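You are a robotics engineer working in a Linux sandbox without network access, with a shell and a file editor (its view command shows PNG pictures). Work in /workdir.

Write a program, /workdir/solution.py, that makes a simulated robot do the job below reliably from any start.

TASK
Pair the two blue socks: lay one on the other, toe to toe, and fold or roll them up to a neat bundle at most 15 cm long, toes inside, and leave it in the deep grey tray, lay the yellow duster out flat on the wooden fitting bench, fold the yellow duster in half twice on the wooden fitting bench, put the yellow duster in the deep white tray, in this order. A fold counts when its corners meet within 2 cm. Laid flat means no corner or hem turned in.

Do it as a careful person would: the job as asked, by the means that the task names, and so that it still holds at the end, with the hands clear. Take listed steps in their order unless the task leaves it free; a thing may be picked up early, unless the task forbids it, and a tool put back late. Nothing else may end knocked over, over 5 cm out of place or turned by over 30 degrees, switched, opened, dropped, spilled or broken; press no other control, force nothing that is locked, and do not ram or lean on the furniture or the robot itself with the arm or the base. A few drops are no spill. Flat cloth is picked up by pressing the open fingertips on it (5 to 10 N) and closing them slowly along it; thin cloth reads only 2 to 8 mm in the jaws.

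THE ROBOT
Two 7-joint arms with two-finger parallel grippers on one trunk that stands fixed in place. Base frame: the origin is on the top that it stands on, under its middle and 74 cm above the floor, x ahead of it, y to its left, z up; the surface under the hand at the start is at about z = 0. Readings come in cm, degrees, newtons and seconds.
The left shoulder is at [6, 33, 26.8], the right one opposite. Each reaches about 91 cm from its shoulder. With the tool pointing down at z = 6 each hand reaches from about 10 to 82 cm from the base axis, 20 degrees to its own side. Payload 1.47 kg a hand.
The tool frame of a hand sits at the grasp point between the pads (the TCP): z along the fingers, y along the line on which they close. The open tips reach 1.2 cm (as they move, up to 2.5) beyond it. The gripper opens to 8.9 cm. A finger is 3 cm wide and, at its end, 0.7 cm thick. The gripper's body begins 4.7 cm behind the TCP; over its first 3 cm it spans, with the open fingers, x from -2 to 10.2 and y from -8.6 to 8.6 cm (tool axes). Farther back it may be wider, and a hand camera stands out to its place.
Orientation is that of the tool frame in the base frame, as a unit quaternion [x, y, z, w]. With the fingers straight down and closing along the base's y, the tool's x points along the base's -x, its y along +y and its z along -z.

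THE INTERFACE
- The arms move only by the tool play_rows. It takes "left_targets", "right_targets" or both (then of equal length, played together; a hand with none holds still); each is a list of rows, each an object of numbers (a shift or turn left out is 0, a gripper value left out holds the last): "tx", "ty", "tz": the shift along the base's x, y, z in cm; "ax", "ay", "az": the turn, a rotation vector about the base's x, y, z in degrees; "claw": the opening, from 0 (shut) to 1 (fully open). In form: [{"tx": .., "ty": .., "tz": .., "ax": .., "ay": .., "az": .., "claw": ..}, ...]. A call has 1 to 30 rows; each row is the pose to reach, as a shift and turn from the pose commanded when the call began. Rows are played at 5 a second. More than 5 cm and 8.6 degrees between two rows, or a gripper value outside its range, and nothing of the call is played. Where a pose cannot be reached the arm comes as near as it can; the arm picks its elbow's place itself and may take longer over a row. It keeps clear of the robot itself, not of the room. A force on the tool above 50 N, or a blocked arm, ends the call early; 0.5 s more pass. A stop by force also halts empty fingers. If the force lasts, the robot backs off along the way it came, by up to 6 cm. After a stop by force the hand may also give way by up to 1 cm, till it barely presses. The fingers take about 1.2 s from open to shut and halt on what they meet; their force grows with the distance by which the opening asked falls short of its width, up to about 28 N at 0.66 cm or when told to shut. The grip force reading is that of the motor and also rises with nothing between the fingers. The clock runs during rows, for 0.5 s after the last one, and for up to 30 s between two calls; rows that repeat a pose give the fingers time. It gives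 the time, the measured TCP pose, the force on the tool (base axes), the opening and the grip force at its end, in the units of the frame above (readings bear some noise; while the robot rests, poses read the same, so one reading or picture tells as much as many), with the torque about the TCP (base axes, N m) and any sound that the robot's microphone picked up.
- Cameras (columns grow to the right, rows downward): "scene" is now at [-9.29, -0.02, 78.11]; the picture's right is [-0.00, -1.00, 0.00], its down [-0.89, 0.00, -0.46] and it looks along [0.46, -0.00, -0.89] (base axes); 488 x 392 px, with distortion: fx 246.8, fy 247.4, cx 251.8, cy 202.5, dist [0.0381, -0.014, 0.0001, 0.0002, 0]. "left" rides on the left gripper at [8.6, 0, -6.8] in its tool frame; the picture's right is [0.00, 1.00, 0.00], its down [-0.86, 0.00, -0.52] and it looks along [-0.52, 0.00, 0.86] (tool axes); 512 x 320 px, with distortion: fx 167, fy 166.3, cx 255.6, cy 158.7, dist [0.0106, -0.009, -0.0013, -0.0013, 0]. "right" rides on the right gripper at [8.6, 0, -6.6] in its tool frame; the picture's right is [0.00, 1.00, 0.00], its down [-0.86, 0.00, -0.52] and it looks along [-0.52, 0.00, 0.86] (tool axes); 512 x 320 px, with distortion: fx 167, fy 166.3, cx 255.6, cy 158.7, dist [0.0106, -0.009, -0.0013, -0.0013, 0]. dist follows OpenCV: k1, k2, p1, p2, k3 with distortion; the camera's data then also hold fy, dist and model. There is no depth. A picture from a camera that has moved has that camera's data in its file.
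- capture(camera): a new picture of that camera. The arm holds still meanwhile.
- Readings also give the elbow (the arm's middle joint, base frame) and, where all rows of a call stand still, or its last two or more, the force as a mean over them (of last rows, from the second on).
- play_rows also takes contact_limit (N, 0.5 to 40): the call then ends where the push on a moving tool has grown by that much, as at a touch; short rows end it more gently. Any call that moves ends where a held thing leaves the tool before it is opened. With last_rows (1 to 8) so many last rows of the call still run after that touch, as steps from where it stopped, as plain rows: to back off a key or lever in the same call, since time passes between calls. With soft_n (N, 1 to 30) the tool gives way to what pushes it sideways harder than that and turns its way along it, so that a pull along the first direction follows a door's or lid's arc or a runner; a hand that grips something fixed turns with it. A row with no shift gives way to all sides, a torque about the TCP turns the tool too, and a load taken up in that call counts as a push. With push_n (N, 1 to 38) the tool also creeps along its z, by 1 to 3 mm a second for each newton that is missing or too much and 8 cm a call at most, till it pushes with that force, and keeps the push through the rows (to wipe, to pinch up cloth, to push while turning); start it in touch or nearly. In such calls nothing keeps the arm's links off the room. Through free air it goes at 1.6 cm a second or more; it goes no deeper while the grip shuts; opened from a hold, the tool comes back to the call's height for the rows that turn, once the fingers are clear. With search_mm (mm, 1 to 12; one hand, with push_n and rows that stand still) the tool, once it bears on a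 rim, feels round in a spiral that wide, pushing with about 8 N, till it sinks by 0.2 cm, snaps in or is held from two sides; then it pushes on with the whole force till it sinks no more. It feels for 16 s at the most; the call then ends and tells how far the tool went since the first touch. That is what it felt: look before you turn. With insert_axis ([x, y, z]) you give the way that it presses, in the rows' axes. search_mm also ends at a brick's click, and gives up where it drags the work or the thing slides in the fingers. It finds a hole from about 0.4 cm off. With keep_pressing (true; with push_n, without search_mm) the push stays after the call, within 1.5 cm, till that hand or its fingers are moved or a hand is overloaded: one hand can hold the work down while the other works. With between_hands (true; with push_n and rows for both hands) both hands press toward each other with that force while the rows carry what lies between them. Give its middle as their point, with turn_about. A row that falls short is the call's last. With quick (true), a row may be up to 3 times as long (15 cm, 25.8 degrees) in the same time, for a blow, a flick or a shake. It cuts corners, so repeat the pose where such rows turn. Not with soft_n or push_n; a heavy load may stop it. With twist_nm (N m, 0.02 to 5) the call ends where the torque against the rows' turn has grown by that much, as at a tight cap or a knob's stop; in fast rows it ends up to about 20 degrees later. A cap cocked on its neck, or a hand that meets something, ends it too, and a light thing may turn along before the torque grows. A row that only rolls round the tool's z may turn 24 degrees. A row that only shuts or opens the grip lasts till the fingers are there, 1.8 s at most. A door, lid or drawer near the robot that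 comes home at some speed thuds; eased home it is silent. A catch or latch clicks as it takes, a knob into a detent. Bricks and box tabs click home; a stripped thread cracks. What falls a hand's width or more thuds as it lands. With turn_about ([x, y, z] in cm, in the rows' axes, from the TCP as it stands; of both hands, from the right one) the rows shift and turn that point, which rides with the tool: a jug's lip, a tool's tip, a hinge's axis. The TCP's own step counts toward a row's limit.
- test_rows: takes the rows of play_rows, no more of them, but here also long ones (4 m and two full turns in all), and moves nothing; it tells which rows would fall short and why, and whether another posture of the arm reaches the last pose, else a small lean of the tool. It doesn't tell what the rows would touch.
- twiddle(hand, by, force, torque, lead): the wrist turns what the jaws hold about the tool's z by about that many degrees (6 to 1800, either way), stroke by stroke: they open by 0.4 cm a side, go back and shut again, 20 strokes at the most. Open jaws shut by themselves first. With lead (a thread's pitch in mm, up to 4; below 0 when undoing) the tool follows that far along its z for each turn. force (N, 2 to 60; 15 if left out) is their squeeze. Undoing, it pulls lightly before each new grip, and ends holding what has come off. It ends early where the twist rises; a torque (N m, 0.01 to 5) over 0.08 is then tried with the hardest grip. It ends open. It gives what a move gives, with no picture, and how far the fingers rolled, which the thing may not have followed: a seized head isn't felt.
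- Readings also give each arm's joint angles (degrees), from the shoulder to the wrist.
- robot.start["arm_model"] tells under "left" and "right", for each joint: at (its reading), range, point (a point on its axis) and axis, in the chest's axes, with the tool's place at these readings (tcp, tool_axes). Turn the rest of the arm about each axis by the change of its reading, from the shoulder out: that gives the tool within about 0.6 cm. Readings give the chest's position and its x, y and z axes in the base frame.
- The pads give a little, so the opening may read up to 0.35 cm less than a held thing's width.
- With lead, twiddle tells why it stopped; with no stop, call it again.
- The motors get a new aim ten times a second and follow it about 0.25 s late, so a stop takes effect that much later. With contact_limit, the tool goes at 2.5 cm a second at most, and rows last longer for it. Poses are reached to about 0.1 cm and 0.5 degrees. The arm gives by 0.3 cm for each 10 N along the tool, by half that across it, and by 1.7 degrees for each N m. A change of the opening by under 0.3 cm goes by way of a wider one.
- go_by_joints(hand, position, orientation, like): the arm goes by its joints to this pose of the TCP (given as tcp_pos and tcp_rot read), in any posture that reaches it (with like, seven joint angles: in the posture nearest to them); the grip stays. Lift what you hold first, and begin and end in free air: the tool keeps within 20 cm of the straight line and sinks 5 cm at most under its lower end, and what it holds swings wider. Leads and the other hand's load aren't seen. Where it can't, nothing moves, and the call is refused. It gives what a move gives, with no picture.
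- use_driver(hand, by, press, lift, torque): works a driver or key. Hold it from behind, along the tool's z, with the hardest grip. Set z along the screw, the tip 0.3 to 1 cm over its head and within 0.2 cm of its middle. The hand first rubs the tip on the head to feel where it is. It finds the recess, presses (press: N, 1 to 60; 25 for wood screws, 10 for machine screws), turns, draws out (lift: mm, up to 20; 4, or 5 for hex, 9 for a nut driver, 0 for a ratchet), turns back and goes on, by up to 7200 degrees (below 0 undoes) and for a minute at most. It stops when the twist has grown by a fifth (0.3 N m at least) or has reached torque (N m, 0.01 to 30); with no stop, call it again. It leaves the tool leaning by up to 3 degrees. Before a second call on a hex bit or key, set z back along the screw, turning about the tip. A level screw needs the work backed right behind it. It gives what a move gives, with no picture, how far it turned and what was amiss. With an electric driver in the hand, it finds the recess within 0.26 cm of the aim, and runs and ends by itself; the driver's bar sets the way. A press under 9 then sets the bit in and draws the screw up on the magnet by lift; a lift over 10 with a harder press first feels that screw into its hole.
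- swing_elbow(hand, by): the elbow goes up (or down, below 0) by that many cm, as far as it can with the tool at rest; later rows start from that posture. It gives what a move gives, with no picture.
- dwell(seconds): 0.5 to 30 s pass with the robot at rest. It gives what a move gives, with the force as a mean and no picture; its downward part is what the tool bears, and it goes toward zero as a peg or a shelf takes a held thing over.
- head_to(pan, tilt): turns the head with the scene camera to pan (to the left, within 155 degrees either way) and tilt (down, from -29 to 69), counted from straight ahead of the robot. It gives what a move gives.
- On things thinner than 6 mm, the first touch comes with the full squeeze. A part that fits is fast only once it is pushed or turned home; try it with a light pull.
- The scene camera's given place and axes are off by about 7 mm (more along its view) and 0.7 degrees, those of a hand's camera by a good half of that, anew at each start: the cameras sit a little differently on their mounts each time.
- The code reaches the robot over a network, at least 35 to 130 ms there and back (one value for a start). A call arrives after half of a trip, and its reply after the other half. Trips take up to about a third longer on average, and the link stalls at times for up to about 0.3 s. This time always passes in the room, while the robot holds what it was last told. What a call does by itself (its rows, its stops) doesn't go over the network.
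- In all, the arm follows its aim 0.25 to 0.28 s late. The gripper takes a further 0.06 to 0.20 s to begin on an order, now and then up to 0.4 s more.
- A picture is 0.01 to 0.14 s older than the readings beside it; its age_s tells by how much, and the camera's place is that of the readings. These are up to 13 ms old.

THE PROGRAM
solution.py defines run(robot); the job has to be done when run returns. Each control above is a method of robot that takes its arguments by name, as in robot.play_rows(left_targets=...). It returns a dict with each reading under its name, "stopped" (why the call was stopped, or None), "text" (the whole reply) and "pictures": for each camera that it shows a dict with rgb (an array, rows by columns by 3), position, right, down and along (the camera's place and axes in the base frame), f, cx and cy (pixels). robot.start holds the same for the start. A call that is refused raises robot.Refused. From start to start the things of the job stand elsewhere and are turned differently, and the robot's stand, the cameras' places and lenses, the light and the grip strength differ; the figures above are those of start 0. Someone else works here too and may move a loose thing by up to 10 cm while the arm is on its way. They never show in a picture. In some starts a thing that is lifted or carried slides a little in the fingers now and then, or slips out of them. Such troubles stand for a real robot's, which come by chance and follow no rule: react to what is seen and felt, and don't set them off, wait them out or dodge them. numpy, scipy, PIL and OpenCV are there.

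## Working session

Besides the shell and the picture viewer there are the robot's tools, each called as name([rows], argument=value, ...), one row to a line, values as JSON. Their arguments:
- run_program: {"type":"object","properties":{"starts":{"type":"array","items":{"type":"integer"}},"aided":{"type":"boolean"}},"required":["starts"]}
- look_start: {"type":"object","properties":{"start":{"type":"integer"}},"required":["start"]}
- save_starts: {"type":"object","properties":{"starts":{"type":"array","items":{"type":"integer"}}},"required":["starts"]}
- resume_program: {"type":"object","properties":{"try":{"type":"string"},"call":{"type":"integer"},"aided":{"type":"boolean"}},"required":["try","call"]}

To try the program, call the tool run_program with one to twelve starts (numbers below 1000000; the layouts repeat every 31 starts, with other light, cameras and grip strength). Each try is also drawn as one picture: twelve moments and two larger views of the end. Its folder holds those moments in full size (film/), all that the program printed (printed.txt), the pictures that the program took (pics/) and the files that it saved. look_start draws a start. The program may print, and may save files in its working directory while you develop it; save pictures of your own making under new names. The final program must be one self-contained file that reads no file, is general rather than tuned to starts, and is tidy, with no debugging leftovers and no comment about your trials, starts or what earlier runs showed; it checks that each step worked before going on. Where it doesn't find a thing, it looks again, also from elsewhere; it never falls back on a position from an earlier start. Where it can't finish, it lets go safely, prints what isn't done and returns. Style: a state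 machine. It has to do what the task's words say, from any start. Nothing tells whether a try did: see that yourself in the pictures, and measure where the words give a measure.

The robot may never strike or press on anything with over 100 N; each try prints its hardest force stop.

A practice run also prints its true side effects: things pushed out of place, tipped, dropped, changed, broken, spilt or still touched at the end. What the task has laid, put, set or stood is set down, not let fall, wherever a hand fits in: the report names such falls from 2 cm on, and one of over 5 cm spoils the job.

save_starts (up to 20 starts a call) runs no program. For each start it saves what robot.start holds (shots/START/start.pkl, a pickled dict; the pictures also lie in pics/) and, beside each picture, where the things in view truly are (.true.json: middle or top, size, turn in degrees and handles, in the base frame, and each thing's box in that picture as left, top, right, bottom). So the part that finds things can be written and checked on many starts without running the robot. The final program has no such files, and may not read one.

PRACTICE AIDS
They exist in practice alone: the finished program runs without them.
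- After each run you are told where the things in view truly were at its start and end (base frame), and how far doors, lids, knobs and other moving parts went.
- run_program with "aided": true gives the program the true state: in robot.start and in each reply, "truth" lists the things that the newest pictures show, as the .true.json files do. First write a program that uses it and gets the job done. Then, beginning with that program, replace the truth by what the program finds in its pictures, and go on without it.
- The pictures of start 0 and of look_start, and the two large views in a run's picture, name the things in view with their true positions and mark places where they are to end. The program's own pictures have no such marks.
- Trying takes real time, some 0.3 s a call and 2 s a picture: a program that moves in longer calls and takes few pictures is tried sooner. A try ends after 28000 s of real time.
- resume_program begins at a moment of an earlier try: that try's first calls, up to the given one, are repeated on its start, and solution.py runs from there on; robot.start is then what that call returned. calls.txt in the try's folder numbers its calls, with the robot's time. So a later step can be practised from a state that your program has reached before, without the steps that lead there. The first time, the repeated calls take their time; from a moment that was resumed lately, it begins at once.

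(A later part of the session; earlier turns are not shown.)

```bash
cd /workdir; cat src/b_vision.py
```

```text
# --------------------------------------------------------------------------------------------
# Pictures
# --------------------------------------------------------------------------------------------

BENCH_SIZE = np.array([134.0, 78.0])
WOOD = np.array([1.21, 1.0, 0.733])     # the bench's red, green and blue in neutral light


class Grid:
    """A square raster on a level plane; rows run along x and columns along y."""

    def __init__(self, centre, half, cell):
        self.cell = cell
        self.origin = np.asarray(centre, float) - half
        steps = np.arange(int(2 * half / cell) + 1) * cell
        self.points = np.stack(np.meshgrid(self.origin[0] + steps, self.origin[1] + steps, indexing="ij"), -1)

    def sample(self, values, xy, outside=0.0):
        index = np.moveaxis((np.asarray(xy, float) - self.origin) / self.cell, -1, 0)
        flat = ndimage.map_coordinates(values.astype(np.float32), index.reshape(2, -1), order=1, cval=outside)
        return flat.reshape(index.shape[1:])

    def blobs(self, mask, least_area):
        """The connected parts of a mask, largest first."""
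        labels, count = ndimage.label(mask)
        areas = np.bincount(labels.ravel(), minlength=count + 1)[1:] * self.cell ** 2
        return [labels == i + 1 for i in np.argsort(-areas) if areas[i] >= least_area]

    def outline(self, mask, spacing):
        """Evenly spaced points anticlockwise round a blob."""
        contours = cv2.findContours(mask.astype(np.uint8), cv2.RETR_EXTERNAL, cv2.CHAIN_APPROX_NONE)[0]
        points = self.origin + max(contours, key=len)[:, 0, ::-1] * self.cell
        points = ndimage.gaussian_filter1d(points, 1.2, axis=0, mode="wrap")
        if cross(points, np.roll(points, -1, axis=0)).sum() < 0:
            points = points[::-1]
        loop = np.vstack([points, points[:1]])
        run = np.r_[0.0, np.cumsum(norm(np.diff(loop, axis=0)))]
        marks = np.linspace(0, run[-1], max(int(run[-1] / spacing), 8), endpoint=False)
        return np.stack([np.interp(marks, run, loop[:, k]) for k in range(2)], -1)


class View:
    """One picture with the place of its camera."""

    def __init__(self, picture):
        self.rgb = np.asarray(picture["rgb"], np.float32)
        self.position = np.array(picture["position"], float)
        self.axes = np.array([picture["right"], picture["down"], picture["along"]], float)
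        self.focal = np.array([picture["f"], picture.get("fy", picture["f"])], float)
        self.middle = np.array([picture["cx"], picture["cy"]], float)
        self.lens = np.array(picture.get("dist", np.zeros(5)), float)
        self.blocked = np.zeros(self.rgb.shape[:2], bool)

    def project(self, points):
        local = (np.asarray(points, float) - self.position) @ self.axes.T
        depth = np.maximum(local[..., 2], 1e-3)
        x, y = local[..., 0] / depth, local[..., 1] / depth
        k1, k2, p1, p2, k3 = self.lens
        r2 = np.minimum(x * x + y * y, 4.5)
        gain = 1 + r2 * (k1 + r2 * (k2 + r2 * k3))
        bent = np.stack([x * gain + 2 * p1 * x * y + p2 * (r2 + 2 * x * x),
                         y * gain + p1 * (r2 + 2 * y * y) + 2 * p2 * x * y], -1)
        return np.where(local[..., 2:] > 0.5, np.clip(bent * self.focal + self.middle, -1e4, 1e4), -1e4)

    def from_above(self, grid, z):
        """The colours of a level plane as seen from above, and where that plane is in view."""
        points = np.dstack([grid.points, np.full(grid.points.shape[:2], z)])
        pixels = self.project(points).astype(np.float32)
        colours = cv2.remap(cv2.GaussianBlur(self.rgb, (0, 0), 0.6), pixels, None, cv2.INTER_LINEAR)
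        seen = cv2.remap((~self.blocked).astype(np.float32), pixels, None, cv2.INTER_LINEAR) > 0.99
        return colours + 4.0, seen

    def balance(self, bench):
        """Takes the colour cast out of the picture, judged by the bench's wood."""
        grid = Grid(bench.centre, 80.0, 1.0)
        colours, seen = self.from_above(grid, 0.0)
        tint = colours / colours[..., 1:2] / WOOD
        wood = seen & (bench.distance(grid.points) < -2.0) & (np.abs(np.log(tint)) < [0.13, 1.0, 0.2]).all(axis=-1)
        if wood.sum() > 100:
            self.rgb = ((self.rgb + 4.0) / np.median(tint[wood], axis=0) - 4.0).astype(np.float32)

    def block(self, balls):
        """Marks the parts of the picture that balls cover."""
        canvas = self.blocked.astype(np.uint8)
        for centre, radius in zip(balls.centres, balls.radii):
            ray = direction(centre - self.position)
            side = direction(np.cross(ray, self.axes[1]))
            pixels = self.project(centre + 1.05 * radius * unit(np.arange(0.0, 360.0, 30.0)) @ [side, np.cross(ray, side)])
            if pixels.min() > -1e4:
                cv2.fillConvexPoly(canvas, cv2.convexHull(pixels.round().astype(np.int32)), 1)
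        self.blocked = canvas > 0

    def block_fingers(self, tcp, rotation, opening):
        """Marks the parts of a hand camera's picture that its own gripper covers."""
        canvas = np.zeros(self.blocked.shape, np.uint8)
        end = finger_length(opening)
        for side in (-1, 1):
            corners = [[x, side * (opening / 2 + y), z] for x in (-1.7, 1.7)
                       for y, z in ((-0.15, end + 0.15), (1.1, end + 0.15), (-0.3, -4.7), (4.4, -4.7), (2.0, end - 2.5))]
            pixels = self.project(tcp + rotation.apply(corners))
            cv2.fillConvexPoly(canvas, cv2.convexHull(pixels.round().astype(np.int32)), 1)
        canvas[int(self.project(tcp + rotation.apply([2.0, 0.0, -4.4]))[1]):] = 1
        self.blocked = canvas > 0

    def mount_error(self, tcp, rotation):
        """How far a hand camera sits from its given place, in tool axes, judged by where its open
        fingertips appear. None if they do not stand out from what is behind them."""
        def expected(error):
            marks = []
            for side in (-1, 1):
                near = self.project(tcp + rotation.apply([1.43, side * (OPEN / 2 + 0.49), 1.2] - error))
                far = self.project(tcp + rotation.apply([-1.0, side * OPEN / 2, 1.2] - error))
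                marks += [near[0], near[1], far[0]]
            return np.array(marks)

        found = []
        for side, (u, v, _) in zip((-1, 1), expected(np.zeros(3)).round().astype(int).reshape(2, 3)):
            window = cv2.GaussianBlur(self.rgb[v - 16:v + 44, u - 28:u + 28].max(axis=2), (0, 0), 0.6)
            window = cv2.resize(window, None, fx=4, fy=4, interpolation=cv2.INTER_CUBIC)
            dark, light = np.percentile(window, [12, 60])
            labels, _ = ndimage.label(window < (dark + light) / 2)
            if light < 1.6 * dark or not labels[-1].any():
                return None
            rows, columns = np.nonzero(labels == np.bincount(labels[-1])[1:].argmax() + 1)
            innermost = columns.max() + 1 if side < 0 else columns.min()
            found += [(columns[rows < rows.min() + 10].mean() + 0.5) / 4 + u - 28.5,
                      rows.min() / 4 + v - 16.5, innermost / 4 + u - 28.5]
        fit = least_squares(lambda error: expected(error) - found, np.zeros(3))
        return fit.x if np.abs(fit.fun).max() < 1.5 and norm(fit.x) < 2.0 else None


def is_yellow(colours):
    red, green, blue = np.moveaxis(colours, -1, 0)
    fair = (green > 1.9 * blue) & (red < 1.55 * green) & (red > green) & (red > 35)
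    return ndimage.binary_propagation(fair & (green > 2.25 * blue), mask=fair)


def is_blue(colours):
    red, green, blue = np.moveaxis(colours, -1, 0)
    sure = (blue > 1.42 * red) & (blue > 1.17 * green) & (blue > 30)
    sure = ndimage.binary_opening(sure, iterations=2)
    return ndimage.binary_dilation(sure, iterations=4, mask=blue > red)


@dataclass
class Corner:
    """A corner of an outline."""
    xy: np.ndarray
    inward: np.ndarray      # along its bisector
    angle: float
    legs: tuple             # how far the outline runs straight before and after it
    blunt: float            # how far the outline stays from the point
    index: int

    def quality(self):
        """Near 1 for a sharp right angle with straight sides, as a cloth's own corner has."""
        sides = np.clip(np.array(self.legs) / 6.0, 0.0, 1.0) ** 0.7
        return float(np.exp(-((self.angle - 88) / 20) ** 2 - (max(self.blunt - 0.3, 0.0) / 0.45) ** 2) * sides.prod())


class Shape:
    """A patch of cloth as seen from above."""
    SPACING = 0.2           # of the outline's points
    SPAN = 9                # points to either side over which an angle is taken

    def __init__(self, grid, mask, seen):
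        self.grid, self.mask, self.seen = grid, ndimage.binary_fill_holes(mask), seen
        self.points = grid.points[self.mask]
        self.area = len(self.points) * grid.cell ** 2
        self.centre = self.points.mean(axis=0)
        self.outline = grid.outline(self.mask, self.SPACING)
        self.unseen = grid.sample(ndimage.binary_erosion(seen, iterations=3), self.outline) < 0.5
        self.whole = not self.unseen.any()
        self.box = Box.around(self.outline)

    def cut_at_notches(self):
        """The patches that it falls into when it is cut between its two sharpest notches."""
        angles = self.angles()
        notches = np.nonzero(angles == ndimage.maximum_filter1d(angles, 25, mode="wrap"))[0]
        ends = self.outline[notches[np.argsort(-angles[notches])[:2]]]
        ends = (ends + 0.5 * direction(ends - ends.mean(axis=0)) - self.grid.origin) / self.grid.cell
        mask = cv2.line(self.mask.astype(np.uint8), *map(tuple, ends[[0, -1], ::-1].round().astype(int).tolist()), 0, 2)
        return [Shape(self.grid, blob, self.seen) for blob in self.grid.blobs(mask > 0, 25.0)]

    def distance(self, xy):
        """How far points are outside it; below zero inside."""
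        cells = ndimage.distance_transform_edt(~self.mask) - ndimage.distance_transform_edt(self.mask)
        return self.grid.sample(cells * self.grid.cell, xy, outside=50.0)

    def end(self, outward):
        """Where the outline crosses the line that leads outward from the middle."""
        along, across = turned(self.points - self.centre, -heading(outward)).T
        return self.centre + outward * along[np.abs(across) < 1.5].max()

    def extent(self, along):
        """Its length along a direction and its width across that."""
        return np.ptp(turned(self.outline, -heading(along)), axis=0)

    def arc(self, index, start, end):
        """The outline from start to end cm after the point with this index."""
        first, last = round(start / self.SPACING), round(end / self.SPACING)
        step = 1 if last >= first else -1
        return self.outline[(index + np.arange(first, last + step, step)) % len(self.outline)]

    def straight_run(self, index, sign):
        length = 2.0
        while length < 40:
            points = self.arc(index, sign * 0.7, sign * (length + 0.5))
            middle, along = fit_line(points)
            if np.abs(cross(points - middle, along)).max() > 0.2 + 0.01 * length:
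                break
            length += 0.5
        return length

    def angles(self):
        """The inner angle at each point of the outline."""
        before, after = (np.roll(self.outline, shift, axis=0) - self.outline for shift in (self.SPAN, -self.SPAN))
        return (heading(before) - heading(after)) % 360

    def corners(self, widest=140.0):
        angles, span = self.angles(), self.SPAN
        sharpest = angles == ndimage.minimum_filter1d(angles, 2 * span + 1, mode="wrap")
        hidden = ndimage.maximum_filter1d(self.unseen.astype(int), 2 * span + 1, mode="wrap") > 0
        found = []
        for i in np.nonzero(sharpest & (angles < widest) & ~hidden)[0]:
            legs = [self.straight_run(i, sign) for sign in (-1, 1)]
            back, ahead = (fit_line(self.arc(i, sign * 0.7, sign * min(max(leg - 0.5, 2.0), 4.5)))
                           for sign, leg in zip((-1, 1), legs))
            point = meet(back, ahead)
            blunt = float(norm(self.arc(i, -1.5, 1.5) - point).min())
            found.append(Corner(point if blunt < 0.7 else self.outline[i], direction(back[1] + ahead[1]),
                                (heading(back[1]) - heading(ahead[1])) % 360, tuple(legs), blunt, int(i)))
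        return found


def cloth_in(view, colour, around, z=0.3, half=34.0, least_area=25.0):
    """The patches of a colour within a square on the bench, largest first."""
    grid = Grid(around, half, 0.1)
    colours, seen = view.from_above(grid, z)
    return [Shape(grid, blob, seen) for blob in grid.blobs(colour(colours) & seen, least_area)]


def shift_since(shape, view, colour, near):
    """How far a shape's outline round a point is out in a newer picture; None if it is not there."""
    grid = Grid(near, 9.0, 0.1)
    colours, seen = view.from_above(grid, 0.3)
    mask = ndimage.binary_opening(colour(colours) & seen, iterations=2)
    distance = ndimage.distance_transform_edt(~(mask & ndimage.binary_dilation(seen & ~mask))) * grid.cell
    points = shape.outline[norm(shape.outline - near) < norm(shape.outline - near).min() + 3.5]
    points = points[grid.sample(ndimage.binary_erosion(seen, iterations=6), points) > 0.5]
    if len(points) < 10 or not mask.any():
        return None
    shifts = Grid(np.zeros(2), 1.5, 0.1).points.reshape(-1, 2)
    misfit = np.minimum(grid.sample(distance, points + shifts[:, None], 1.0), 1.0).mean(axis=1)
    best = (misfit + 0.06 * norm(shifts)).argmin()
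    return shifts[best] if misfit[best] < 0.5 else None


def square_corners(shape):
    """The corners, in order, of a patch that has four square corners and straight sides; else None."""
    corners = sorted(sorted(shape.corners(), key=Corner.quality)[-4:], key=lambda corner: corner.index)
    if not shape.whole or len(corners) < 4 or min(corner.quality() for corner in corners) < 0.45:
        return None
    points = np.array([corner.xy for corner in corners])
    sides = np.roll(points, -1, axis=0) - points
    dents = cross(direction(sides)[:, None], shape.outline - points[:, None]).min(axis=0)
    return corners if np.abs(dents).max() < 1.3 else None


class Sock:
    """The middle line of a sock, or of two that lie on each other: from the toe by the bend to the cuff."""

    def __init__(self, shape, toward_cuff=None):
        self.shape, box = shape, shape.box
        along, across = box.local(shape.points).T
        marks = np.linspace(-1, 1, 15) * max(box.size[0] / 2 - 5.0, 1.0)
        slices = [across[np.abs(along - mark) < 0.5] for mark in marks]
        line = box.centre + turned(np.c_[marks, [piece.mean() for piece in slices]], box.angle)
        halves = fit_line(line[5::-1]), fit_line(line[-6:])
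        self.bend = meet(*halves) if abs(cross(halves[0][1], halves[1][1])) > 0.4 else line[7]
        ends = []
        for _, outward in halves:
            out = (shape.points - self.bend) @ outward
            blunt = np.sum(out > out.max() - 2.5) if toward_cuff is None else outward @ toward_cuff
            ends.append((blunt, outward, self.bend + outward * out.max()))
        (_, self.foot, self.toe), (_, self.leg, self.cuff) = sorted(ends, key=lambda end: end[0])
        self.chord = direction(self.cuff - self.toe)
        self.heel_side = np.sign(cross(self.chord, self.bend - self.toe))      # 1 on the chord's left
        self.length = norm(self.toe - self.bend) + norm(self.cuff - self.bend)
        self.width = max(np.ptp(piece) for piece in slices)

    def on_foot(self, back, aside):
        """The point that lies so far back from the toe, and so far from the middle line toward the sole."""
        return self.toe - self.foot * back - left_of(self.foot) * self.heel_side * aside


class Surfaces:
    """Where a level plane in a picture shows cloth, wood, or something grey or white."""

    def __init__(self, view, grid, z):
        colours, seen = view.from_above(grid, z)
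        self.cloth = seen & (is_yellow(colours) | is_blue(colours))
        bare = seen & ~self.cloth & (colours.max(axis=-1) > 30)
        self.warmth = np.log(colours[..., 0] / colours[..., 2])
        self.brightness = colours[..., 1]
        self.wood = bare & (self.warmth > np.percentile(np.r_[self.warmth[bare], 0.5], 88) - 0.3)
        self.plain = bare & ~self.wood


def bench_in(views):
    """The rectangle of the wooden top that the robot stands on, from the head's pictures. It is
    fitted to the wood's edges together with the error in the camera's mounting."""
    grid = Grid((20.0, 10.0), 115.0, 0.5)
    woods = [ndimage.binary_opening(Surfaces(view, grid, 0.0).wood, iterations=3) for view in views]
    parts = grid.blobs(ndimage.binary_dilation(np.any(woods, axis=0), iterations=4), 3000.0)
    if not parts:
        return None
    rough = Box.around(grid.points[parts[0] & np.any(woods, axis=0)])
    rays = []
    for view, wood in zip(views, woods):
        edge = grid.points[ndimage.binary_dilation(~wood) & wood & ndimage.binary_erosion(view.from_above(grid, 0.0)[1], iterations=3)]
        edge = edge[np.abs(rough.distance(edge)) < 9.0][::3]
        rays.append((np.c_[edge, np.zeros(len(edge))] - view.position) @ view.axes.T)

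    def misfit(x, tolerance):
        bench, shift, twist = Box(x[:2], x[2], BENCH_SIZE), x[3:6], Rotation.from_rotvec(x[6:], degrees=True)
        parts = [x[3:] * tolerance * 0.4] * 8
        for view, local in zip(views, rays):
            origin, ray = view.position + shift @ view.axes, twist.apply(local) @ view.axes
            parts.append(bench.distance(origin[:2] - ray[:, :2] * origin[2] / ray[:, 2:]))
        return np.concatenate(parts)

    x = np.r_[rough.centre, rough.angle, np.zeros(6)]
    for tolerance in (4.0, 2.0, 1.0):
        x = least_squares(misfit, x, loss="arctan", f_scale=tolerance, args=(tolerance,)).x
    return Box(x[:2], x[2], BENCH_SIZE)


def tray_gone(view, tray):
    """Whether a picture shows the bench's wood where a tray should be."""
    grid = Grid(tray.centre, 30.0, 0.4)
    wood = ndimage.binary_opening(Surfaces(view, grid, TRAY_HEIGHT).wood, iterations=2)
    return np.sum(wood & (tray.distance(grid.points) < -1.5)) * grid.cell ** 2 > 12.0


def trays_in(view, bench, around):
    """The trays that a hand's picture shows near a point, each as (how white it is, its rim)."""
    grid = Grid(around, 42.0, 0.4)
    rim, foot = Surfaces(view, grid, TRAY_HEIGHT), Surfaces(view, grid, 0.0)
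    on_bench = bench.distance(grid.points) < 1.0
    plain = rim.plain & on_bench & ~foot.wood
    inside = (plain - 3.0 * rim.wood - 0.7 * foot.wood - 1.0 * ~on_bench).astype(np.float32)
    outside = (rim.wood | foot.wood).astype(np.float32)
    offsets, trays = Grid(np.zeros(2), 18.0, grid.cell).points, []
    for _ in range(2):
        fits = []
        for angle in np.arange(0.0, 90.0, 2.5):
            beyond = Box(np.zeros(2), angle, np.full(2, TRAY_SIDE)).distance(offsets)
            score = sum(cv2.filter2D(values, -1, part.astype(np.float32), borderType=cv2.BORDER_CONSTANT)
                        for values, part in ((inside, beyond < 0), (outside, (beyond >= 0) & (beyond < 1.6))))
            fits.append((score.max(), Box(grid.points.reshape(-1, 2)[score.argmax()], angle, np.full(2, TRAY_SIDE))))
        tray = max(fits, key=lambda fit: fit[0])[1]
        within = tray.distance(grid.points) < -0.5
        if plain[within].mean() < max(0.5 * (~rim.cloth[within]).mean(), 0.15) or rim.wood[within].mean() > 0.05:
            break
        near, floor = rim.wood & (tray.distance(grid.points) < 12.0), plain & (tray.distance(grid.points) < -2.0)
        brighter = np.percentile(rim.brightness[floor], 70) / np.median(rim.brightness[near])
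        warmer = np.median(rim.warmth[floor]) - np.median(rim.warmth[near])
        trays.append(((brighter - 1.28) / 0.2 + (warmer + 0.51) / 0.05, tray))
        inside[within] = -3.0
    return trays
```

```bash
cd /workdir; cat src/c_arms.py
```

```text
# --------------------------------------------------------------------------------------------
# Arms
# --------------------------------------------------------------------------------------------

PRESS = 0.45                # how far a pinch presses beyond the first touch
EMPTY = 0.15                # shut jaws that read less hold nothing
SWEEP = 11                  # poses at which a move by the joints is checked


class Arms:
    """Moves, pinches and looks with either hand or both. Paths are given as {hand: [Pose, ...]}."""

    def __init__(self, robot):
        self.robot = robot
        self.room = None
        self.reading = robot.start
        self.aim = {hand: self.measured(hand) for hand in HANDS}
        self.turn = {hand: self.turn_by_joints(hand) for hand in HANDS}
        self.opening = {hand: OPEN for hand in HANDS}
        self.mount_errors = {hand: [] for hand in HANDS}

    def measured(self, hand):
        return np.array(self.reading[hand + "_tcp_pos"], float), Rotation.from_quat(self.reading[hand + "_tcp_rot"])

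    def joints(self, hand):
        return np.array(self.reading[hand + "_joint angles"], float)

    def turn_by_joints(self, hand):
        """Roughly the hand's turn, counted the way that its wrist is wound."""
        outward = heading(self.measured(hand)[0][:2] - SHOULDER[hand][:2])
        return outward + self.joints(hand)[6] * SIGN[hand]

    def force(self, hand):
        return np.array(self.reading.get(hand + "_mean force", self.reading[hand + "_ft_force"]), float)

    def width(self, hand):
        return float(self.reading[hand + "_gripper_width"])

    def holds(self, hand):
        return self.opening[hand] == 0.0

    def pose(self, hand):
        pose = Pose.of_tool(*self.aim[hand], self.opening[hand])
        return replace(pose, turn=wrap(pose.turn, self.turn[hand]))

    def poses(self):
        return {hand: self.pose(hand) for hand in HANDS}

    def move(self, control, goals, **arguments):
        """Calls one of the robot's controls and returns why it stopped short of the goals, if it did."""
        try:
            self.reading = control(**arguments)
        except self.robot.Refused as refusal:
            raise NoWay(f"a move was refused: {refusal}")
        stopped = self.reading["stopped"]
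        for hand in set(HANDS) - set(goals):
            if norm(self.measured(hand)[0] - self.aim[hand][0]) > 0.8:
                self.aim[hand] = self.measured(hand)
        for hand, goal in goals.items():
            position, rotation = self.measured(hand)
            miss = norm(position - goal.tcp(self.opening[hand]))
            if stopped or miss > 0.8 or np.degrees((rotation * goal.rotation().inv()).magnitude()) > 3:
                self.aim[hand], self.turn[hand] = (position, rotation), self.turn_by_joints(hand)
            else:
                self.aim[hand], self.turn[hand] = (goal.tcp(self.opening[hand]), goal.rotation()), goal.turn
            if miss > 2.0 and not stopped:
                stopped = f"the {hand} hand fell short"
        return stopped

    def play(self, rows, openings=None, **options):
        """Plays rows of poses, as many for each hand, with the jaws' opening for each row if it is to
        change. Returns why they were stopped, if they were."""
        def row(hand, pose, opening):
            position, rotation = self.aim[hand]
            values = (*(pose.tcp(opening) - position), *(pose.rotation() * rotation.inv()).as_rotvec(degrees=True), opening / OPEN)
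            return dict(zip(("tx", "ty", "tz", "ax", "ay", "az", "claw"), map(float, values)))

        rows = {hand: list(zip(poses, repeat(self.opening[hand]) if openings is None else openings)) for hand, poses in rows.items()}
        for first in range(0, len(next(iter(rows.values()))), 30):
            part = {hand: steps[first:first + 30] for hand, steps in rows.items()}
            targets = {hand + "_targets": [row(hand, *step) for step in steps] for hand, steps in part.items()}
            self.opening.update({hand: steps[-1][1] for hand, steps in part.items()})
            stopped = self.move(self.robot.play_rows, {hand: steps[-1][0] for hand, steps in part.items()}, **targets, **options)
            if stopped:
                return stopped
        return None

    def glide(self, paths, step=4.4):
        """Moves through the poses, step cm a row at most. Both hands pass their poses together."""
        rows = self.room.rows(self.poses(), paths, step)
        for hand in rows:
            self.check_clear(hand, Pose.stacked(rows[hand]), alone=len(paths) == 1)
        stopped = self.play(rows)
        if stopped:
            raise Setback(stopped)

    def feel(self, goals, step, force):
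        """Moves toward the goals until a hand meets that much resistance; tells whether one did."""
        stopped = self.play(in_rows(self.poses(), {hand: [goal] for hand, goal in goals.items()}, step), contact_limit=force)
        if stopped and "as much as was asked" not in stopped:
            raise Setback(stopped)
        return bool(stopped)

    def swing(self, hand, goal):
        """Goes to a pose by the joints, which also sets the elbow straight up."""
        self.check_clear(hand, self.swept(hand, self.pose(hand), goal), alone=True)
        stopped = self.move(self.robot.go_by_joints, {hand: goal}, hand=hand, position=goal.tcp(self.opening[hand]).tolist(),
                            orientation=goal.rotation().as_quat().tolist(), like=[float(q) for q in Arm(hand, goal).joints])
        if stopped:
            raise Setback(stopped)

    @staticmethod
    def swept(hand, start, goal):
        """The poses that a move by the joints passes."""
        return Pose.of_joints(hand, np.linspace(Arm(hand, start).joints, Arm(hand, goal).joints, SWEEP))

    def check_clear(self, hand, poses, alone):
        now, then, other = Arm(hand, self.pose(hand)), Arm(hand, poses), Arm(OTHER[hand], self.pose(OTHER[hand]))
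        if self.room.off_walls(then).min() < min(self.room.off_walls(now), 0.0) - 0.6:
            raise NoWay(f"the {hand} arm would touch a wall")
        if alone and then.gap(other).min() < min(now.gap(other), 0.0) - 1.5:
            raise NoWay(f"the {hand} arm would touch the other")

    def route(self, hand, goal, other_pose):
        """The way to a goal, direct or by one pose between, that keeps most clear, and how cramped it is."""
        start, base, other = self.pose(hand), SHOULDER[hand][:2], Arm(OTHER[hand], other_pose)
        start = replace(start, z=max(start.z, CLEAR))

        def cramped(a, b):
            poses = self.swept(hand, a, b)
            bow = np.hypot(norm(poses.xy - np.linspace(*poses.xy[[0, -1]], SWEEP)), poses.z - np.linspace(*poses.z[[0, -1]], SWEEP))
            gaps = Arm(hand, poses).gap(other)[1:]
            lacks = (0.5 - self.room.margin(hand, poses)[1:-1], 2.5 - gaps, (8.0 - gaps) / 30, (bow - 16.0) / 2, CLEAR - 2.0 - poses.z)
            return sum(np.maximum(lack, 0.0).sum() for lack in lacks) + norm(a.xy - b.xy) / 100

        ways = [(cramped(start, goal), [goal])]
        for share in (0.0, 0.5, 1.0) if ways[0][0] > 1.0 else ():
            bearing = (1 - share) * heading(start.xy - base) + share * heading(goal.xy - base)
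            roll = (Arm(hand, start).roll + Arm(hand, goal).roll) / 2
            for reach in (29.0, 37.0, 45.0, 53.0, 61.0):
                between = Pose(base + unit(bearing) * reach, CLEAR, bearing + roll)
                stop = 1.0 + max(0.5 - self.room.margin(hand, between), 0.0)
                ways.append((stop + cramped(start, between) + cramped(between, goal), [between, goal]))
        return min(ways, key=lambda way: way[0])

    def travel(self, goals, openings=()):
        """Takes hands through free air to their goals, one after the other, and a hand without one home."""
        goals = {hand: self.room.within_reach(hand, replace(goal, z=max(goal.z, CLEAR))) for hand, goal in goals.items()}
        jaws = {**self.opening, **dict(openings)}
        goals = {**self.room.home, **goals}
        now = self.poses()
        rising = {hand: [replace(now[hand], z=max(now[hand].z, CLEAR))] for hand in HANDS
                  if now[hand].z < CLEAR - 1.0 or jaws[hand] != self.opening[hand]}
        if rising:
            self.opening.update(jaws)
            self.glide(rising)
        orders = sorted(OTHER.items(), key=lambda order: self.route(order[0], goals[order[0]], now[order[1]])[0]
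                        + self.route(order[1], goals[order[1]], goals[order[0]])[0])
        for order in orders:
            try:
                for hand in order:
                    if len(in_rows(self.poses(), {hand: [goals[hand]]}, 0.5)[hand]) > 1 or abs(self.joints(hand)[2]) > 15:
                        for pose in self.route(hand, goals[hand], self.pose(OTHER[hand]))[1]:
                            self.swing(hand, pose)
                return
            except NoWay:
                continue
        for hand in orders[0]:
            self.glide({hand: self.route(hand, goals[hand], self.pose(OTHER[hand]))[1]})

    def straighten(self, hand):
        """Brings an arm out of whatever posture it has: low into the nearest roomy place, then elbow up."""
        now = self.pose(hand)
        xy = Grid(now.xy, 36.0, 3.0).points.reshape(-1, 2)
        bearing = heading(xy - SHOULDER[hand][:2])
        places = Pose(xy, CLEAR + 3.0, bearing + np.clip(now.turn - bearing, 10 - ROLL_LIMIT, ROLL_LIMIT - 10))
        room = np.minimum(self.room.margin(hand, places), Arm(hand, places).gap(Arm(OTHER[hand], self.pose(OTHER[hand]))))
        place = places.at(np.argmax(np.minimum(room, 2.0) - norm(xy - now.xy) / 20))
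        self.glide({hand: [place]})
        if Arm(hand, place).centres[2, 2] > self.reading[hand + "_elbow"][2] + 1.0:
            self.move(self.robot.swing_elbow, {}, hand=hand, by=20.0)
        self.swing(hand, place)

    def run_jaws(self, poses, openings):
        stopped = self.play(poses, openings)
        if stopped:
            raise Setback(stopped)

    def set_jaws(self, poses, opening, rest=1):
        """Slowly opens or closes the jaws with the fingertips kept at their height, then rests for some rows."""
        now = min(max(self.width(hand) for hand in poses), OPEN)
        openings = [*np.linspace(now, opening, 2 + int(abs(opening - now) / 0.9)), *[opening] * rest]
        self.run_jaws({hand: [pose] * len(openings) for hand, pose in poses.items()}, openings)

    def touch(self, grips, top):
        """Lowers the fingertips onto cloth that is no higher than top; returns how high each hand met it."""
        self.glide({hand: [replace(grip, z=top + 0.3)] for hand, grip in grips.items()}, 3.0)
        heights = {}
        for hand, grip in grips.items():
            self.feel({hand: replace(grip, z=-0.3)}, 0.4, 3.5)
            heights[hand] = Pose.of_tool(*self.measured(hand), self.opening[hand]).z
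        return heights

    def pinch(self, grips, top):
        """Presses the open fingertips on cloth and closes them along it."""
        heights = self.touch(grips, top)
        self.set_jaws({hand: replace(grip, z=max(heights[hand] - PRESS, 0.03)) for hand, grip in grips.items()}, 0.0, rest=2)
        self.check_hold(grips)

    def scoop(self, hand, grip, inward, top, press, thickness):
        """Takes layers of cloth by their edge: one fingertip presses them down and stays, while the
        other sweeps the edge in along the bench."""
        opening = self.opening[hand]
        pin, height = grip.xy + inward * opening / 2, max(self.touch({hand: grip}, top)[hand] - press, 0.1)

        def pose(width):
            tilt = min(np.degrees(np.arcsin(min(height / (width + FINGER_END), 1.0))), 22.0)
            return by_finger(pin, height, inward, grip.turn, tilt, width)

        widths = np.linspace(opening, thickness, 2 + int((opening - thickness) / 0.5))
        down = in_rows(self.poses(), {hand: [pose(opening)]}, 0.5)[hand]
        self.run_jaws({hand: down + [pose(width) for width in widths] + [pose(thickness)] * 4},
                      [opening] * len(down) + [*widths] + [0.0] * 4)
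        self.check_hold([hand])

    def check_hold(self, hands):
        for hand in hands:
            if self.width(hand) < EMPTY:
                raise Setback(f"the {hand} hand holds nothing")

    def let_go(self, hands, opening):
        poses = {hand: self.pose(hand) for hand in hands}
        self.set_jaws(poses, opening)
        self.glide({hand: [pose.shifted(up=3), pose.shifted(up=8)] for hand, pose in poses.items()}, 2.7)

    def open_from(self, hand, still, opening):
        """Opens the jaws so that the finger on one side stays where it is."""
        pose, now = self.pose(hand), self.width(hand)
        across = pose.axes()[1] * np.sign(pose.axes()[1][:2] @ still)
        widths = [*np.linspace(now, opening, 2 + int((opening - now) / 0.6)), opening]
        self.run_jaws({hand: [pose.shifted(across[:2] * (now - width) / 2, across[2] * (now - width) / 2) for width in widths]}, widths)

    def scene(self, pan, tilt=66.0):
        self.move(self.robot.head_to, {}, pan=pan, tilt=tilt)
        return self.picture("scene")

    def picture(self, camera):
        view = View(self.robot.capture(camera=camera)["pictures"][camera])
        if camera != "scene":
            self.correct(view, camera)
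            view.block(Arm(OTHER[camera], self.pose(OTHER[camera])))
            for base in SHOULDER.values():
                view.block(Balls([[*base[:2], z] for z in (3, 9, 15, 21, 27)], [6.0, 6.0, 6.5, 8.5, 10.0]))
        if self.room:
            view.balance(self.room.bench)
        return view

    def correct(self, view, hand):
        tcp, rotation = self.measured(hand)
        if self.width(hand) > OPEN - 0.1:
            error = view.mount_error(tcp, rotation)
            if error is not None:
                self.mount_errors[hand].append(error)
        if self.mount_errors[hand]:
            view.position = view.position + rotation.apply(np.median(self.mount_errors[hand], axis=0))
        view.block_fingers(tcp, rotation, self.width(hand))

    def lookout(self, hand, box):
        """A pose from which a hand's camera has a box on the bench in view, clear of its fingers, and its cost."""
        options, marks = [], np.c_[box.corners(), np.zeros(4)]
        now, outward = self.pose(hand), direction(box.centre - SHOULDER[hand][:2])
        for height, slant, roll in product((36.0, 44.0), (0, 8, -8, 16, -16, 24, -24, 32), np.arange(-135.0, 136.0, 22.5)):
            turn = heading(outward) + roll
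            pose = Pose(np.zeros(2), 0.0, turn, unit(turn) * 13.0 + outward * slant)
            camera = np.r_[box.centre - outward * height * np.tan(np.radians(slant)), height]
            tip = camera - pose.tcp(OPEN) - pose.rotation().apply(CAMERA_IN_TOOL)
            pose = replace(pose, xy=tip[:2], z=tip[2])
            right, down, along = CAMERA_AXES @ pose.rotation().inv().apply(marks - camera).T
            cut = np.max([np.abs(right) - 1.4 * along, -down - 0.88 * along, down - 0.13 * along, np.zeros(4)])
            cost = (cut + height / 8 + abs(slant) / 4 + abs(turn - now.turn) / 90 + norm(pose.xy - now.xy) / 40
                    - 100 * min(self.room.margin(hand, pose, alone=True), 1.5))
            options.append((cost, pose))
        cost, pose = min(options, key=lambda option: option[0])
        return cost + 2 * self.route(hand, pose, self.room.home[OTHER[hand]])[0], hand, pose

    def look(self, box):
        """A picture of a part of the bench from above; by the hand that is holding something, if one is."""
        holding = [hand for hand in HANDS if self.holds(hand)]
        _, hand, pose = min((self.lookout(hand, box) for hand in holding or HANDS), key=lambda option: option[0])
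        self.travel({hand: pose, OTHER[hand]: self.room.aside(OTHER[hand], box, Arm(hand, pose))}, {} if holding else {hand: OPEN})
        return self.picture(hand)
```

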